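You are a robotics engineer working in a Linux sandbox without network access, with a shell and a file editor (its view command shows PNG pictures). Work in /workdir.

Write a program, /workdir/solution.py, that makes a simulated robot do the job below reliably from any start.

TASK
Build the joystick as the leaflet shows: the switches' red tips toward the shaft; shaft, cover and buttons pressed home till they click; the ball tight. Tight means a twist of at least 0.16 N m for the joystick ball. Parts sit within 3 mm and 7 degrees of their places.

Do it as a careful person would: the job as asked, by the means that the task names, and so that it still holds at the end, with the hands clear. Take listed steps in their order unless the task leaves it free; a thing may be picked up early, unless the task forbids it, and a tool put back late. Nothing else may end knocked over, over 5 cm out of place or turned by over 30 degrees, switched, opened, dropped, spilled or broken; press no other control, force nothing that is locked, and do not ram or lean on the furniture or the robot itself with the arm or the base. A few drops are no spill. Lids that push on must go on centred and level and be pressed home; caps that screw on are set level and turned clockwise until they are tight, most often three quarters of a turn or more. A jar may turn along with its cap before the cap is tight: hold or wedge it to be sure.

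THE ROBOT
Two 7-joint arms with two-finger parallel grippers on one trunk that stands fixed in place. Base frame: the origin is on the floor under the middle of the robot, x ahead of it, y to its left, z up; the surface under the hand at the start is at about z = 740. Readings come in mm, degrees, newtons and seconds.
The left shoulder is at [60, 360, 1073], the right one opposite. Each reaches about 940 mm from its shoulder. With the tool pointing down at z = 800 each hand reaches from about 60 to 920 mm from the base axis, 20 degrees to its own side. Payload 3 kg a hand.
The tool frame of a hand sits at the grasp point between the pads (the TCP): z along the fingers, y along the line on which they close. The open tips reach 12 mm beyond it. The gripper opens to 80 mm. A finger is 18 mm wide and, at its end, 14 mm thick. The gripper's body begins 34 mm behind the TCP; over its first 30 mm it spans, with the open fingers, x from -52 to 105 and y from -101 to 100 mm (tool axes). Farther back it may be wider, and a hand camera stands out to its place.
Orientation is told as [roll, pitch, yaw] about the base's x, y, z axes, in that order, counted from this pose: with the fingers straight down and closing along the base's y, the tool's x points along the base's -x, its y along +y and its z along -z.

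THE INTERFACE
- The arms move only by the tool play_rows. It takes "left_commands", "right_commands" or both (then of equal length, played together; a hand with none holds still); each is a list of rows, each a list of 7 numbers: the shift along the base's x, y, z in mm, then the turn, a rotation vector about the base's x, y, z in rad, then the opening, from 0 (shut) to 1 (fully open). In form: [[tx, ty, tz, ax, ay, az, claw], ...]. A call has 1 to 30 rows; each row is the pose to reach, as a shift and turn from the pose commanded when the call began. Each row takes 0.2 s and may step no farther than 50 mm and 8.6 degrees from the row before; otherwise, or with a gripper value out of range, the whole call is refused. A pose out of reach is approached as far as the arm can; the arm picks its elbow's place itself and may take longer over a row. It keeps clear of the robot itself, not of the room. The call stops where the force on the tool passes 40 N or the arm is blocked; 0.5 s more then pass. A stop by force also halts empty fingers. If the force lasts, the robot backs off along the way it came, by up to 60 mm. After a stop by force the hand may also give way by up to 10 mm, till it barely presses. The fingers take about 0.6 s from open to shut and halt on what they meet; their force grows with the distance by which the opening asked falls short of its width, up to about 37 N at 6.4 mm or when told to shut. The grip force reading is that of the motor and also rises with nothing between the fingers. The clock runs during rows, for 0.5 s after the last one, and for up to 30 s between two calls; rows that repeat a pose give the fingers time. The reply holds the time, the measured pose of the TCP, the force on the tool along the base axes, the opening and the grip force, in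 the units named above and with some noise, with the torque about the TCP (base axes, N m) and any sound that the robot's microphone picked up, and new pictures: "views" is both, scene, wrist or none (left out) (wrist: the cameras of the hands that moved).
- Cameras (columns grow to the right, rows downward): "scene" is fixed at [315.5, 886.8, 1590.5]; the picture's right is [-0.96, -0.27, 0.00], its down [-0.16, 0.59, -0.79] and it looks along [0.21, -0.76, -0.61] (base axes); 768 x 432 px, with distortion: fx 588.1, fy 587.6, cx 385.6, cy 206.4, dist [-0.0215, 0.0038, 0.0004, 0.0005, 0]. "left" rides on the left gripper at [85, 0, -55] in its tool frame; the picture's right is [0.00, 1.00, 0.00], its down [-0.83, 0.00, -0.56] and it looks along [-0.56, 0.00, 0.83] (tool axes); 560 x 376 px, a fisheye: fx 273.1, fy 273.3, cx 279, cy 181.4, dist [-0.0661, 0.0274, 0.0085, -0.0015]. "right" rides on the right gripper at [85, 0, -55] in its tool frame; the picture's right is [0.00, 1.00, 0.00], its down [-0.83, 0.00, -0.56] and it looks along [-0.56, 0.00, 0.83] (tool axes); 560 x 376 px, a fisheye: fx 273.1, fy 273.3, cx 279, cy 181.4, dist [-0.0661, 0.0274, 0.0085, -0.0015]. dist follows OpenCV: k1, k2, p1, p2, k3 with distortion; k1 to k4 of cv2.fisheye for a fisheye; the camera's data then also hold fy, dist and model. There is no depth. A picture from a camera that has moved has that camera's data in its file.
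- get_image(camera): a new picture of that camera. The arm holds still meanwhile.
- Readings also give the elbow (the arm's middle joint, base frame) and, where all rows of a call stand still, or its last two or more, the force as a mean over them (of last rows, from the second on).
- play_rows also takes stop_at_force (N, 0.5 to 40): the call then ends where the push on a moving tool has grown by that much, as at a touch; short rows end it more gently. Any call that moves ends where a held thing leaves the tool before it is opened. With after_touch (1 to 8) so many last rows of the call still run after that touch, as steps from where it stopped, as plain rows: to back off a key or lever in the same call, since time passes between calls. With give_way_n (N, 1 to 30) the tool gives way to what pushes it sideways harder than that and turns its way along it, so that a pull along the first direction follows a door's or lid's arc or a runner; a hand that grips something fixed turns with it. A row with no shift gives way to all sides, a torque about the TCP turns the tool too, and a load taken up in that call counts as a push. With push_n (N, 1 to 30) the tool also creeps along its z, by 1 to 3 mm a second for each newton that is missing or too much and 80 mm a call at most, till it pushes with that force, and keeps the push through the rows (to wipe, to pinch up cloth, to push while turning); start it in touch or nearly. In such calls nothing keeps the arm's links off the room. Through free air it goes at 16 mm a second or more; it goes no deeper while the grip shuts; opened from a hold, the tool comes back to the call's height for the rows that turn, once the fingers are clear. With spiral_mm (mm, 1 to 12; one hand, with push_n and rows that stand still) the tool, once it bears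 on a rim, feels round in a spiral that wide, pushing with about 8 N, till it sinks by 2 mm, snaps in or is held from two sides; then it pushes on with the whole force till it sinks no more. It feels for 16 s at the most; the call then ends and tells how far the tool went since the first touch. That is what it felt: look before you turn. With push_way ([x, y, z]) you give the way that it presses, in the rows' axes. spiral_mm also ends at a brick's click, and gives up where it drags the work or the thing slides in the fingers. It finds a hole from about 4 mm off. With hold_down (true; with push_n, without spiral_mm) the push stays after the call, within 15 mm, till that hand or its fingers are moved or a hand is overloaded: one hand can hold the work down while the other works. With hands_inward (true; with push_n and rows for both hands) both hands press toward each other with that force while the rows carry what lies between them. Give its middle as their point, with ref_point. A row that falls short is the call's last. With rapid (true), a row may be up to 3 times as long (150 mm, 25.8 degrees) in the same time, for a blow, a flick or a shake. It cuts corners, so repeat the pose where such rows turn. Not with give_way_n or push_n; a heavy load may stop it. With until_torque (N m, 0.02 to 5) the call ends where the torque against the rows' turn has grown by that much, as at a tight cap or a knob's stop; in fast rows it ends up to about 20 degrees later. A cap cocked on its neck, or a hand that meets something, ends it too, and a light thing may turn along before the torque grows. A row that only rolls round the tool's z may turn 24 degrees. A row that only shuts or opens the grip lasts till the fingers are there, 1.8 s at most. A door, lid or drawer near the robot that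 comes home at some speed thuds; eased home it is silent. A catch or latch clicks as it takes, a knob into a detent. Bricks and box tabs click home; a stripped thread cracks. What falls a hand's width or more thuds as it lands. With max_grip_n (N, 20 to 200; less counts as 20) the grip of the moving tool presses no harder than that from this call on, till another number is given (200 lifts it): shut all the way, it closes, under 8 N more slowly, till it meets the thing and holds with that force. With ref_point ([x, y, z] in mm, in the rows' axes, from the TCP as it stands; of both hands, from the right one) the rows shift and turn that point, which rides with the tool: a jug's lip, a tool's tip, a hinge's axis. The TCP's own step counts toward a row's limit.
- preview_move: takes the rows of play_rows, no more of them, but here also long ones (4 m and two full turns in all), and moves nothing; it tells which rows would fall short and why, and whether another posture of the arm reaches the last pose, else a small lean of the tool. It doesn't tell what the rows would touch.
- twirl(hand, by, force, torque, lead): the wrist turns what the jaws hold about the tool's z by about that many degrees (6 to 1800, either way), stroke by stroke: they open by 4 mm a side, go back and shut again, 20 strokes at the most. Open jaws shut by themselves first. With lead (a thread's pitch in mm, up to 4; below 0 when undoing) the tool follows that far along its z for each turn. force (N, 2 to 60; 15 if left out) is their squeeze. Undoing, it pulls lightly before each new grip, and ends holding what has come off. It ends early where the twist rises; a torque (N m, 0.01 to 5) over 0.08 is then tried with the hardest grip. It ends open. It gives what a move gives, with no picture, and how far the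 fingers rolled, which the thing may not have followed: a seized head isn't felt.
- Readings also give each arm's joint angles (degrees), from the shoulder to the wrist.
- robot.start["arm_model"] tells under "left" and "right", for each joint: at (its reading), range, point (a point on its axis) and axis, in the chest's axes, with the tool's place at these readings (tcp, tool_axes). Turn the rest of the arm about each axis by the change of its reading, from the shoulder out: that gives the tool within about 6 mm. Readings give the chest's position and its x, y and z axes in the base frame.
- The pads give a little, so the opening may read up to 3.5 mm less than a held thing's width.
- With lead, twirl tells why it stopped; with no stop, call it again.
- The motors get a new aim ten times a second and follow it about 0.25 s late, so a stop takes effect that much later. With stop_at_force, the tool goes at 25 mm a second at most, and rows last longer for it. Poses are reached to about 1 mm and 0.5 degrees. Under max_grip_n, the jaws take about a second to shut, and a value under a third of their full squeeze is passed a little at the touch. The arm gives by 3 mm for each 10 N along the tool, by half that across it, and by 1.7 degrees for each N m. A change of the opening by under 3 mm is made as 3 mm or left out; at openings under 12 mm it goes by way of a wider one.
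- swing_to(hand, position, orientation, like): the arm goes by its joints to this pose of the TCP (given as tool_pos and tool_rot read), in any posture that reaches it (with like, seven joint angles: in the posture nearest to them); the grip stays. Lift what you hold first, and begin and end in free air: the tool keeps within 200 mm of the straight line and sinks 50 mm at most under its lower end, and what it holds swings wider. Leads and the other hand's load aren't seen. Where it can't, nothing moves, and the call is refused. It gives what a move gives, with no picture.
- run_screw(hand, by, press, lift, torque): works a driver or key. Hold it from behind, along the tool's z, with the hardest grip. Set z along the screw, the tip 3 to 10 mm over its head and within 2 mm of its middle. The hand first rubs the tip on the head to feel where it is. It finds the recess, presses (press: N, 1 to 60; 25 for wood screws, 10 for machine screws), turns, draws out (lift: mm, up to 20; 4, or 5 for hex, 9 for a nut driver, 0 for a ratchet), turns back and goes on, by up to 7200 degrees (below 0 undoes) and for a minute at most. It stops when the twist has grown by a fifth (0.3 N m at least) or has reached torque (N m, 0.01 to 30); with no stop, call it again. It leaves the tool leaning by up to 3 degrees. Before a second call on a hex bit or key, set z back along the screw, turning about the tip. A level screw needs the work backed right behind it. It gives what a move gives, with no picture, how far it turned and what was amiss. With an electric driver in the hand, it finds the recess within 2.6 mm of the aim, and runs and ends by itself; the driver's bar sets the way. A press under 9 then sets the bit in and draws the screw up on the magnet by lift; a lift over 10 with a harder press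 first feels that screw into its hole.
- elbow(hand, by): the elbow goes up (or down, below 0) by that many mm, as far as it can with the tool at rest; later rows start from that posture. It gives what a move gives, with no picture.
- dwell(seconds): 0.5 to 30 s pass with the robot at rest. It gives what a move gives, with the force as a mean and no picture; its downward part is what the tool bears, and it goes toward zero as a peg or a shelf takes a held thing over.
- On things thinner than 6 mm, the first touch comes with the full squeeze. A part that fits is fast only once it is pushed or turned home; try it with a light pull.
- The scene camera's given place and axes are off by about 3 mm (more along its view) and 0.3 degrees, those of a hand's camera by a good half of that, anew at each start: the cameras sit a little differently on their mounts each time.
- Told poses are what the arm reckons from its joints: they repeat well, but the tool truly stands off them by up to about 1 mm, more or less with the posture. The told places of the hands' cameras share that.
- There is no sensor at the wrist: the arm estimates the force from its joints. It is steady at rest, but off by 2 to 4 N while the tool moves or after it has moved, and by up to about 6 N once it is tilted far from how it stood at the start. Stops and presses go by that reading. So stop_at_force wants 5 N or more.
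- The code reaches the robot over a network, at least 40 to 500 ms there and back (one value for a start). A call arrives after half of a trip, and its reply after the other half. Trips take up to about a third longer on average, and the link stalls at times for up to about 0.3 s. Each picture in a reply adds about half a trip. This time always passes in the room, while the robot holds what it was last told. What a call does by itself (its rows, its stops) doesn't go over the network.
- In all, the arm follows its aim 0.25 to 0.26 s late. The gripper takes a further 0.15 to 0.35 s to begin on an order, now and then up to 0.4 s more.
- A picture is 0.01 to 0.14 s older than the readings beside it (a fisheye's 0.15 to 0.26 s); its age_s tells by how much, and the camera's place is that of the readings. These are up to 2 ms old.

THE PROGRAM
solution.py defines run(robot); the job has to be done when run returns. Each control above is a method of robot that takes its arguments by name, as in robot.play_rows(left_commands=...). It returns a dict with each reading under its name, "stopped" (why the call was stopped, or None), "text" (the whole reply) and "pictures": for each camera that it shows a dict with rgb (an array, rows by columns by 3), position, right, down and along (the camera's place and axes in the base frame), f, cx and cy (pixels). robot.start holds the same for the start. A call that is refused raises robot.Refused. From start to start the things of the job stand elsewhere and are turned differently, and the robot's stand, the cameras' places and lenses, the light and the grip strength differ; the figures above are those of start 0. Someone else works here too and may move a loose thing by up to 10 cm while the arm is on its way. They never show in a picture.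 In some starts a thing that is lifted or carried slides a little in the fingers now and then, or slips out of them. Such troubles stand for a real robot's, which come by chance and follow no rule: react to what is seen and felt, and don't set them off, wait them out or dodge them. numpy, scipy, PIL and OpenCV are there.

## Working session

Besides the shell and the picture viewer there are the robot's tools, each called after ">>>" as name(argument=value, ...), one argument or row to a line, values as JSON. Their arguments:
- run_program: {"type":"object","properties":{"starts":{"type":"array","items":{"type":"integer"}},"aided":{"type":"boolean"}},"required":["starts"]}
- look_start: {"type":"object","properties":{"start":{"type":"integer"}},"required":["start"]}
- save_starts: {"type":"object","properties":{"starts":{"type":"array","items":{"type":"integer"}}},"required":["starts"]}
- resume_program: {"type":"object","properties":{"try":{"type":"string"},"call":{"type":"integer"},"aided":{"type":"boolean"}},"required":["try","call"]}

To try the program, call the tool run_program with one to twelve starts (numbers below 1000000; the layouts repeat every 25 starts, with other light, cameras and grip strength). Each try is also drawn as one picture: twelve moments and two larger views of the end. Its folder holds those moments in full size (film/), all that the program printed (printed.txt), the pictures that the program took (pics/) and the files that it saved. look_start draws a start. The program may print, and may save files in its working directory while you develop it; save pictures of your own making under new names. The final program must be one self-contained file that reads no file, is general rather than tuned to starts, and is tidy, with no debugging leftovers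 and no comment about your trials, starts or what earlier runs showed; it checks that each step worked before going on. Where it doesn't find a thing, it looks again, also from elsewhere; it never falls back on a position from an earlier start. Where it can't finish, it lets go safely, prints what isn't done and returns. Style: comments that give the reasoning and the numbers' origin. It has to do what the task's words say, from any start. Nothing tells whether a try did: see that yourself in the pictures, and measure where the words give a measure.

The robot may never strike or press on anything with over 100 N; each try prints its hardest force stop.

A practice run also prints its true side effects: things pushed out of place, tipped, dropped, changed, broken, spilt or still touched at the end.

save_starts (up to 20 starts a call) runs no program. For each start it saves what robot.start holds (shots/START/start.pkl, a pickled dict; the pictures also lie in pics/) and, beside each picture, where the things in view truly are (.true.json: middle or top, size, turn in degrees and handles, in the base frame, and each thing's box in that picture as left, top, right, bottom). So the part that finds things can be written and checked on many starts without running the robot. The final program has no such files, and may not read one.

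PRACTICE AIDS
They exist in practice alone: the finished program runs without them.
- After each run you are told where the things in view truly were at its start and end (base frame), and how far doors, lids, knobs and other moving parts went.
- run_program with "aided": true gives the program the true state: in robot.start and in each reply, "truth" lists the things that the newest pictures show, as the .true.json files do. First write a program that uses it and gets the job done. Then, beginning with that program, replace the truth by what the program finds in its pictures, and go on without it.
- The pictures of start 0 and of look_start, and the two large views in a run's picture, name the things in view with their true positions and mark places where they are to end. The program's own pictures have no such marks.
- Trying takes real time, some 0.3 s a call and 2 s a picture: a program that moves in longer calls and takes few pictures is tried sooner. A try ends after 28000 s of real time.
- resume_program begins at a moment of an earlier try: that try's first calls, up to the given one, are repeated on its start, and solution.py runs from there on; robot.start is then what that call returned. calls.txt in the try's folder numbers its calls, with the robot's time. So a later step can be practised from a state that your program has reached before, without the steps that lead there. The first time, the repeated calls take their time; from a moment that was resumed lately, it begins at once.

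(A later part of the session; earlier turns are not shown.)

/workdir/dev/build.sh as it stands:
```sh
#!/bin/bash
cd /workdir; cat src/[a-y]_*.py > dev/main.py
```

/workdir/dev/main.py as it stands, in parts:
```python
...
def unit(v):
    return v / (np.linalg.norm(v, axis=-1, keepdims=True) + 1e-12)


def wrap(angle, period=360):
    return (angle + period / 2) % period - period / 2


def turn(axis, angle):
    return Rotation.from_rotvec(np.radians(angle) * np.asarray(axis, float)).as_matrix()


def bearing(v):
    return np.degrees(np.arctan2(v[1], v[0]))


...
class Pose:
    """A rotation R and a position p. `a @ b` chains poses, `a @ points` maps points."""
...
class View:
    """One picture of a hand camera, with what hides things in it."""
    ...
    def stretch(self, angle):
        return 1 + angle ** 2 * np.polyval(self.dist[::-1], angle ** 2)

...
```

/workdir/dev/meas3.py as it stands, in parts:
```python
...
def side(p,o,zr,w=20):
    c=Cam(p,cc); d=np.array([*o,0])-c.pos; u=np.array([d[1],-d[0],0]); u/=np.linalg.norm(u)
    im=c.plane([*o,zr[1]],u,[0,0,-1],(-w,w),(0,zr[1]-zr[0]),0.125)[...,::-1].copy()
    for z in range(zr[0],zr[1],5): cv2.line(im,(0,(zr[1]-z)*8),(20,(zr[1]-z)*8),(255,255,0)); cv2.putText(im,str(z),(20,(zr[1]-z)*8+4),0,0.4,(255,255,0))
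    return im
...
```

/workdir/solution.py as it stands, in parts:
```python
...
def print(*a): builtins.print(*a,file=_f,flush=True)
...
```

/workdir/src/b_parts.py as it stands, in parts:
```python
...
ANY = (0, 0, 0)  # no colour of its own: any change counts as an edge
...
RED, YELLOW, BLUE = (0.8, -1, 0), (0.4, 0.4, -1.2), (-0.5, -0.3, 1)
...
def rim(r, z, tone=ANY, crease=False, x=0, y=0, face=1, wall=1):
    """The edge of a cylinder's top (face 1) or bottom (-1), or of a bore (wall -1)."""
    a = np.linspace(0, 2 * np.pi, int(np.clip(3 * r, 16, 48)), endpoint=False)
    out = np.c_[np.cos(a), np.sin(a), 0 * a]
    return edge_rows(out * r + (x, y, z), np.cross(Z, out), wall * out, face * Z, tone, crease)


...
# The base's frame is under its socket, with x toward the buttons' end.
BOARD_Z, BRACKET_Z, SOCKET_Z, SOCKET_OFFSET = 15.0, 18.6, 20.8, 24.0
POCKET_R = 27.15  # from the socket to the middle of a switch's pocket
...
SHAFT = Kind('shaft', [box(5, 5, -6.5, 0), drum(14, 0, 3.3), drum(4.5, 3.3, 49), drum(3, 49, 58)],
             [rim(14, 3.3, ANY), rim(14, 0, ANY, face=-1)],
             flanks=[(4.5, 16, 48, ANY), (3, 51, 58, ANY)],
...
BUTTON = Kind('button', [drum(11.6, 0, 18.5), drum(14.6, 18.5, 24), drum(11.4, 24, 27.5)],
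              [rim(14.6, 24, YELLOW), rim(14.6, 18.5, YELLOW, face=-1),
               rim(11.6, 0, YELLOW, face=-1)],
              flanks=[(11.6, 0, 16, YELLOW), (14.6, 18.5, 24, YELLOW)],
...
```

View /workdir/m.png

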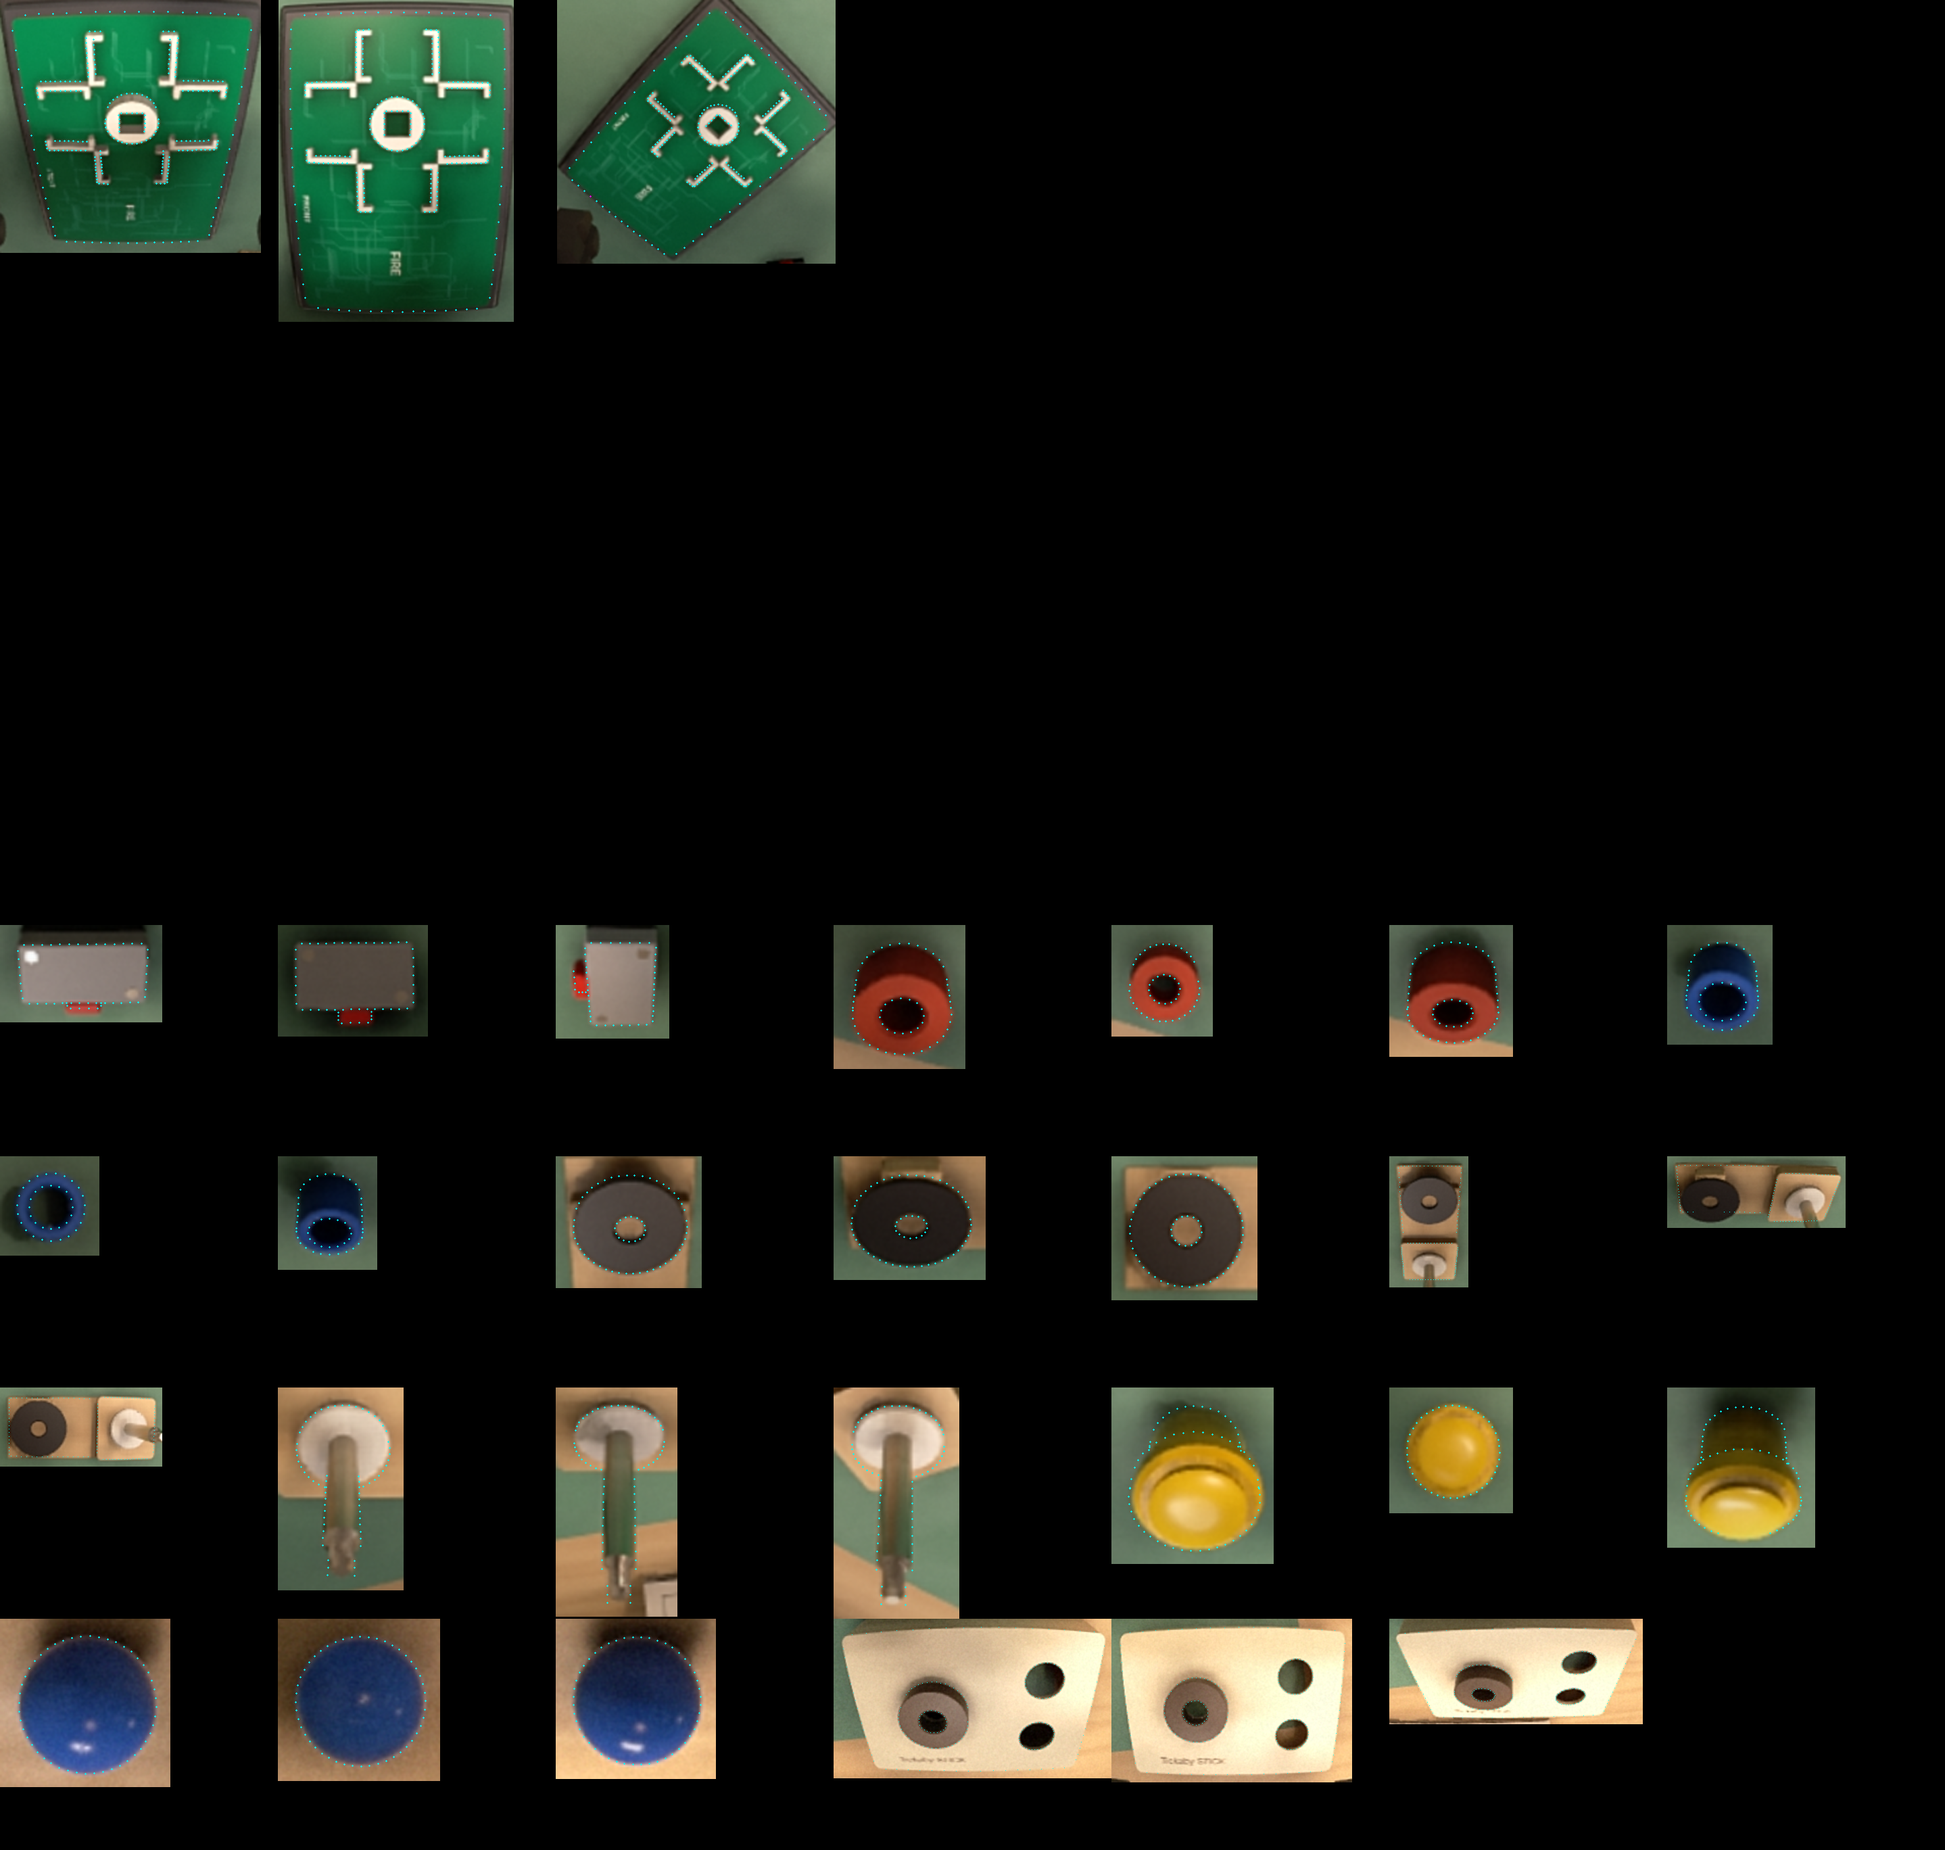

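```bash
cd /workdir/src; python3 - <<'E'
import re
s=open('b_parts.py').read()
s=s.replace("15.0, 18.6, 20.8, 24.0","15.0, 18.6, 20.8, 25.0")
s=s.replace("[rim(14, 3.3, ANY), rim(14, 0, ANY, face=-1)],","[rim(14, 3.3, ANY, True)],")
s=s.replace("""[rim(14.6, 24, YELLOW), rim(14.6, 18.5, YELLOW, face=-1),
               rim(11.6, 0, YELLOW, face=-1)],""","""[rim(14.6, 24, YELLOW, True), rim(11.6, 0, YELLOW, face=-1)],""")
open('b_parts.py','w').write(s)
E
cat > e_arm.py <<'E'

# -------------------------------------------------------------------------------- the arms

DOWN = np.diag([-1.0, 1.0, -1.0])  # the tool's axes at roll = pitch = yaw = 0
CAMERA = np.array([85.0, 0.0, -55.0])  # its place in the tool frame
WIDE = 80.0  # the gripper's full opening
ROW_TURN = 8.0  # a row may turn by 8.6 degrees


class Trouble(Exception):
    """A step did not go as planned."""


def facing(yaw, lean=0):
    """A tool orientation. At yaw 0 the camera is on the robot's side of the fingers; a lean
    turns the fingers toward the camera's side."""
    return turn(Z, yaw) @ turn(Y, lean) @ DOWN


def swing_and_yaw(R):
    """Splits a tool orientation into a yaw and the swing (a rotation vector) that follows it."""
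    axis = np.cross(-Z, R[:, 2])
    swing = unit(axis) * np.arctan2(np.linalg.norm(axis), -R[2, 2])
    return swing, bearing((Rotation.from_rotvec(-swing).as_matrix() @ R @ DOWN)[:, 0])


class Arm:
    """One arm. Rows count from the pose last commanded, so that pose is kept as `aim`."""

    def __init__(self, robot, side):
        self.robot, self.side = robot, side
        self.sign = 1 if side == 'left' else -1
        self.shoulder = np.array([60.0, 360.0 * self.sign, 1073.0])
        self.mount = Pose()  # how the camera sits off its told place
        self.held = None  # the part in the fingers, with its pose in the tool frame
        self.note(robot.start)
        self.aim, self.opening = self.tool, WIDE

    def note(self, reply):
        self.reply = reply
        angles = reply[self.side + '_tool_rot']
        self.tool = Pose(Rotation.from_euler('xyz', angles, degrees=True).as_matrix() @ DOWN,
                         reply[self.side + '_tool_pos'])
        self.width = reply[self.side + '_width']

    def wrist_roll(self, pose):
        """About how far the last joint is from the middle of its range of 2 x 164 degrees."""
        return wrap(swing_and_yaw(pose.R)[1] - bearing(pose.p - self.shoulder) + 45 * self.sign)

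    def spare_reach(self, pose):
        """How much farther the arm could stretch. By the arm model the wrist's joints cross
        207 mm behind the TCP and 88 mm to the side, and 719 mm from the shoulder at most."""
        wrist = (pose @ (0, 0, -207) - self.shoulder) @ pose.R
        return 719 - np.hypot(np.hypot(wrist[0], wrist[1]) - 88, wrist[2])

    def reaches(self, pose):
        return self.spare_reach(pose) > 4 and abs(self.wrist_roll(pose)) < 160

    def path(self, start, end, step):
        """Poses in a straight line, turning the way round that the wrist allows."""
        (swing0, yaw0), (swing1, yaw1) = swing_and_yaw(start.R), swing_and_yaw(end.R)
        roll = (self.wrist_roll(end) - self.wrist_roll(start)
                + bearing(end.p - self.shoulder) - bearing(start.p - self.shoulder))
        spin = np.hypot(roll, np.degrees(np.linalg.norm(swing1 - swing0)))
        n = int(max(1, np.ceil(np.linalg.norm(end.p - start.p) / step), np.ceil(spin / ROW_TURN)))
        # Half steps at both ends keep the hand from jerking what it carries.
        shares = np.r_[0.5, np.arange(1, n), n - 0.5, n] / n if n > 1 else [1.0]
        return [Pose(Rotation.from_rotvec(swing0 + t * (swing1 - swing0)).as_matrix()
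                     @ facing(yaw0 + t * roll), start.p + t * (end.p - start.p)) for t in shares]

    def rows(self, poses):
        return {self.side + '_commands': [
            np.r_[pose.p - self.aim.p, Rotation.from_matrix(pose.R @ self.aim.R.T).as_rotvec(),
                  self.opening / WIDE].tolist() for pose in poses]}

    def play(self, poses, **options):
        """Runs through the poses. Returns False if the call was stopped on the way."""
        for first in range(0, len(poses), 30):
            self.note(self.robot.play_rows(**self.rows(poses[first:first + 30]), views='none',
                                           **options))
            self.aim = poses[first:first + 30][-1]
            if self.reply['stopped']:
                self.aim = self.tool
                return False
        return True

    def move(self, pose, step=None):
        """A straight move through free air."""
        for _ in range(2):
            if not self.play(self.path(self.aim, pose, step or (30 if self.held else 45))):
                raise Trouble(f'the {self.side} arm was stopped: {self.reply["stopped"]}')
            if np.linalg.norm(self.tool.p - pose.p) < 2.5:
                return
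            # After a press the commanded pose is not known exactly. In free air the hand is on it.
            self.aim = self.tool
        raise Trouble(f'the {self.side} arm falls short of {pose.p.round()}')

    def set_opening(self, opening):
        self.opening = opening
        self.play([self.aim] * 3)

    def look(self):
        picture = self.robot.get_image(camera=self.side)['pictures'][self.side]
        return View(picture, self.mount, self.tool, self.width)

E
cat > ../dev/tail_survey.py <<'E'

import pickle
def run(robot):
    L,A=Arm(robot,'left'),Arm(robot,'right'); log=[]
    def shot(name):
        r=robot.get_image(camera='right'); log.append((name,r['pictures']['right'],A.tool.R,A.tool.p,A.width,r.get('truth')))
    L.move(Pose(facing(0),(330,420,1060)))
    def cam(p,yaw,lean):
        R=facing(yaw,lean); A.move(Pose(R,np.array(p)-R@CAMERA))
    cam((480,-180,1120),0,12); shot('first')
    b=np.array([t['centre'] for t in log[-1][5] if t['name']=='joystick base'][0]); b[2]=740
    for y in (240,90,-80,-230): cam(b+[-120,y,310],0,20); shot(f's{y}')
    for y in (-150,0,150): cam(b+[-20,y,280],0,2); shot(f't{y}')
    s=b+[0,25,0]
    for yaw,back in((-80,40),(10,75),(100,40),(190,0)):
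        R=facing(yaw,0); p=Pose(R,s+[0,0,115]+R@(back-85,0,0))
        if yaw==-80: A.move(p+[0,0,60])
        if not A.reaches(p): p=Pose(R,s+[0,0,115])
        if not A.reaches(p): p=Pose(R,s+[-30,0,115])
        if yaw==190: p=Pose(facing(170),s+[-70,0,115])
        A.move(p); shot(f'c{yaw}')
    f=open('log.txt','w')
    for poses in ([Pose(facing(170),s+[-70,0,60])],[Pose(facing(170),s+[-70,0,60]),Pose(facing(170),(1000,-200,800))],[Pose(facing(210,35),(921,-218,757))],[Pose(facing(260),s+[-70,0,60])]):
        r=robot.preview_move(**A.rows(poses)); print({k:v for k,v in r.items() if k!='truth'},file=f)
    pickle.dump(log,open('log.pkl','wb'))
E
cd ..; dev/build.sh; cat dev/main.py dev/tail_survey.py > solution.py
```

```text
(no output)
```

>>> run_program(
  starts=[7,1],
  aided=true,
)

```text
start 7: the program crashed; ended at 12 s after 5 calls; force stops 0; side effects: none; picture: runs/012_start7/film.png
truly, at the start (base frame, mm): micro switch middle [689.0, -308.0, 745.0], turned -54.0 degrees; micro switch middle [921.0, -218.0, 745.0], turned 121.0 degrees; micro switch middle [600.0, -319.0, 745.0], turned 93.0 degrees; micro switch middle [593.0, -246.0, 745.0], turned 34.0 degrees; centring bush middle [736.0, -332.0, 747.0], turned 126.0 degrees; dust washer middle [803.0, -310.0, 752.0], turned -85.0 degrees; shaft sleeve middle [613.0, -108.0, 746.0], turned 69.0 degrees; joystick shaft middle [798.0, -247.0, 777.0], turned -85.0 degrees; joystick cover middle [840.0, 124.0, 763.0], turned -65.0 degrees; fire button middle [643.0, -39.0, 754.0], turned 38.0 degrees; fire button middle [784.0, 1.0, 754.0], turned 87.0 degrees; joystick ball middle [621.0, 98.0, 756.0], turned -43.0 degrees; joystick base middle [780.0, -130.0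, 750.0], turned -90.0 degrees; blue adapter middle [750.0, 275.0, 748.0], turned -98.0 degrees; white kit box right front ear middle [660.0, 352.0, 741.0], turned to -0.0 degrees (shut 90.0, open 0.0)
truly, at the end (base frame, mm): micro switch middle [689.0, -308.0, 745.0], turned -54.0 degrees; micro switch middle [921.0, -218.0, 745.0], turned 121.0 degrees; micro switch middle [600.0, -319.0, 745.0], turned 93.0 degrees; micro switch middle [593.0, -246.0, 745.0], turned 34.0 degrees; centring bush middle [736.0, -332.0, 747.0], turned 126.0 degrees; dust washer middle [803.0, -310.0, 752.0], turned -85.0 degrees; shaft sleeve middle [613.0, -108.0, 746.0], turned 69.0 degrees; joystick shaft middle [798.0, -247.0, 777.0], turned -85.0 degrees; joystick cover middle [840.0, 124.0, 763.0], turned -65.0 degrees; fire button middle [643.0, -39.0, 754.0], turned 38.0 degrees; fire button middle [784.0, 1.0, 754.0], turned 87.0 degrees; joystick ball middle [621.0, 98.0, 756.0], turned -43.0 degrees; joystick base middle [780.0, -130.0, 750.0], turned -90.0 degrees; blue adapter middle [750.0, 275.0, 748.0], turned -98.0 degrees; screw tin middle [845.0, 275.0, 750.0], turned -70.0 degrees; white kit box right front ear middle [660.0, 352.0, 741.0], turned to -0.0 degrees (shut 90.0, open 0.0)
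truly, parts that move: white kit box right front ear turns from 90 (shut) to 0 (open) degrees: -0 at the start, -0 to -0 on the way, -0 at the end; white kit box inner wall turns from 90 (shut) to 0 (open) degrees: 0 at the start, 0 to 0 on the way, 0 at the end; white kit box wall top turns from 90 (shut) to 0 (open) degrees: -0 at the start, -0 to -0 on the way, -0 at the end
Traceback (most recent call last):
  File "solution.py", line 618, in run
    for y in (240,90,-80,-230): cam(b+[-120,y,310],0,20); shot(f's{y}')
                                ~~~^^^^^^^^^^^^^^^^^^^^^
  File "solution.py", line 615, in cam
    R=facing(yaw,lean); A.move(Pose(R,np.array(p)-R@CAMERA))
                        ~~~~~~^^^^^^^^^^^^^^^^^^^^^^^^^^^^^^
  File "solution.py", line 597, in move
    raise Trouble(f'the {self.side} arm falls short of {pose.p.round()}')
<run_path>.Trouble: the right arm falls short of [721. 110. 969.]

start 1: the program ran to its end; ended at 41 s after 30 calls; force stops 0; side effects: none; picture: runs/012_start1/film.png
truly, at the start (base frame, mm): micro switch middle [497.0, -432.0, 745.0], turned -42.0 degrees; micro switch middle [754.0, -389.0, 745.0], turned 109.0 degrees; micro switch middle [547.0, -528.0, 745.0], turned -7.0 degrees; micro switch middle [458.0, -178.0, 745.0], turned 8.0 degrees; centring bush middle [450.0, -436.0, 747.0], turned -112.0 degrees; dust washer middle [634.0, -423.0, 752.0], turned -97.0 degrees; shaft sleeve middle [531.0, -270.0, 746.0], turned 155.0 degrees; joystick shaft middle [641.0, -360.0, 777.0], turned -97.0 degrees; joystick cover middle [724.0, -32.0, 763.0], turned 25.0 degrees; fire button middle [516.0, -72.0, 754.0], turned 101.0 degrees; fire button middle [584.0, 98.0, 754.0], turned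 -107.0 degrees; joystick ball middle [472.0, -302.0, 756.0], turned 70.0 degrees; joystick base middle [630.0, -230.0, 750.0], turned -90.0 degrees; blue adapter middle [600.0, 175.0, 748.0], turned -98.0 degrees; white kit box right front ear middle [510.0, 252.0, 741.0], turned to -0.0 degrees (shut 90.0, open 0.0); screw tin middle [695.0, 175.0, 750.0], turned -70.0 degrees
truly, at the end (base frame, mm): micro switch middle [497.0, -432.0, 745.0], turned -42.0 degrees; micro switch middle [754.0, -389.0, 745.0], turned 109.0 degrees; micro switch middle [547.0, -528.0, 745.0], turned -7.0 degrees; micro switch middle [458.0, -178.0, 745.0], turned 8.0 degrees; centring bush middle [450.0, -436.0, 747.0], turned -112.0 degrees; dust washer middle [634.0, -423.0, 752.0], turned -97.0 degrees; shaft sleeve middle [531.0, -270.0, 746.0], turned 155.0 degrees; joystick shaft middle [641.0, -360.0, 777.0], turned -97.0 degrees; joystick cover middle [724.0, -32.0, 763.0], turned 25.0 degrees; fire button middle [516.0, -72.0, 754.0], turned 101.0 degrees; fire button middle [584.0, 98.0, 754.0], turned -107.0 degrees; joystick ball middle [472.0, -302.0, 756.0], turned 70.0 degrees; joystick base middle [630.0, -230.0, 750.0], turned -90.0 degrees; parts block middle [637.0, -392.0, 745.0], turned -97.0 degrees; white kit box inner wall middle [463.0, 360.0, 741.0], turned to 0.0 degrees (shut 90.0, open 0.0); white kit box wall top middle [487.0, 360.0, 741.0], turned to -0.0 degrees (shut 90.0, open 0.0)
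truly, parts that move: white kit box right front ear turns from 90 (shut) to 0 (open) degrees: -0 at the start, -0 to -0 on the way, -0 at the end; white kit box inner wall turns from 90 (shut) to 0 (open) degrees: 0 at the start, 0 to 0 on the way, 0 at the end; white kit box wall top turns from 90 (shut) to 0 (open) degrees: -0 at the start, -0 to -0 on the way, -0 at the end; white kit box left front ear turns from 90 (shut) to 0 (open) degrees: -0 at the start, -0 to -0 on the way, -0 at the end; white kit box front wall turns from 90 (shut) to 0 (open) degrees: -0 at the start, -0 to -0 on the way, -0 at the end; white kit box right side turns from 90 (shut) to 0 (open) degrees: 0 at the start, 0 to 0 on the way, 0 at the end
```

```bash
cd /workdir; cat runs/013_start1/log.txt 2>/dev/null || cat runs/012_start1/log.txt; ls runs; cat runs/012_start7/calls.txt | cut -c1-300; ls runs/012_start1 runs/012_start1/pics | head -40; du -sh runs
```

```text
{'stopped': None, 'text': 'every row is in reach', 'every row is in reach': '', 'pictures': {}}
{'stopped': None, 'text': 'right hand would fall short: row 2 (row 2: the arm is stretched; short by 152.0 mm and 0.0 degrees; no clear posture reaches the last pose from here)', 'right hand would fall short': 'row 2 (row 2: the arm is stretched; short by 152.0 mm and 0.0 degrees; no clear posture reaches the last pose from here)', 'pictures': {}}
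{'stopped': None, 'text': 'every row is in reach', 'every row is in reach': '', 'pictures': {}}
{'stopped': None, 'text': 'every row is in reach', 'every row is in reach': '', 'pictures': {}}
002_start1
004_start20
005_start0
006_start0
007_start0
008_start0
009_start0
010_start0
011_start2
012_start1
012_start7
1 3.1 s play_rows
2 6.1 s play_rows
3 6.4 s get_image
4 9.6 s play_rows
5 11.6 s play_rows
runs/012_start1:
calls.txt
film
film.png
log.pkl
log.txt
pics
printed.txt
solution.py

runs/012_start1/pics:
000_left.json
000_left.png
000_right.json
000_right.png
000_scene.json
000_scene.png
004_right.json
004_right.png
006_right.json
006_right.png
008_right.json
008_right.png
011_right.json
011_right.png
013_right.json
013_right.png
016_right.json
016_right.png
018_right.json
018_right.png
020_right.json
020_right.png
024_right.json
024_right.png
027_right.json
027_right.png
029_right.json
029_right.png
032_right.json
214M	runs
```

```bash
cd /workdir; python3 - <<'E'
s=open('src/e_arm.py').read()
s=s.replace('''    def path(self, start, end, step):''','''    def within_reach(self, pose):
        """The pose, drawn toward the shoulder as far as is needed."""
        while self.spare_reach(pose) < 8:
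            pose = pose + 5 * unit((self.shoulder - pose.p) * (1, 1, 0))
        return pose

    def path(self, start, end, step):''')
open('src/e_arm.py','w').write(s)
s=open('dev/tail_survey.py').read()
s=s.replace("A.move(Pose(R,np.array(p)-R@CAMERA))","A.move(A.within_reach(Pose(R,np.array(p)-R@CAMERA)))")
a=s.index("    for yaw,back"); b=s.index("    pickle.dump")
s=s[:a]+'''    az=bearing(s-A.shoulder)
    for yaw in (-100,-10,80,170):
        R=facing(az+yaw,0); p=A.within_reach(Pose(R,s+[0,0,115]+R@(-45,0,0)))
        if yaw==-100: A.move(p+[0,0,60])
        A.move(p); shot(f'c{yaw}')
'''+s[b:]
open('dev/tail_survey.py','w').write(s)
E
dev/build.sh; cat dev/main.py dev/tail_survey.py > solution.py
```

```text
(no output)
```

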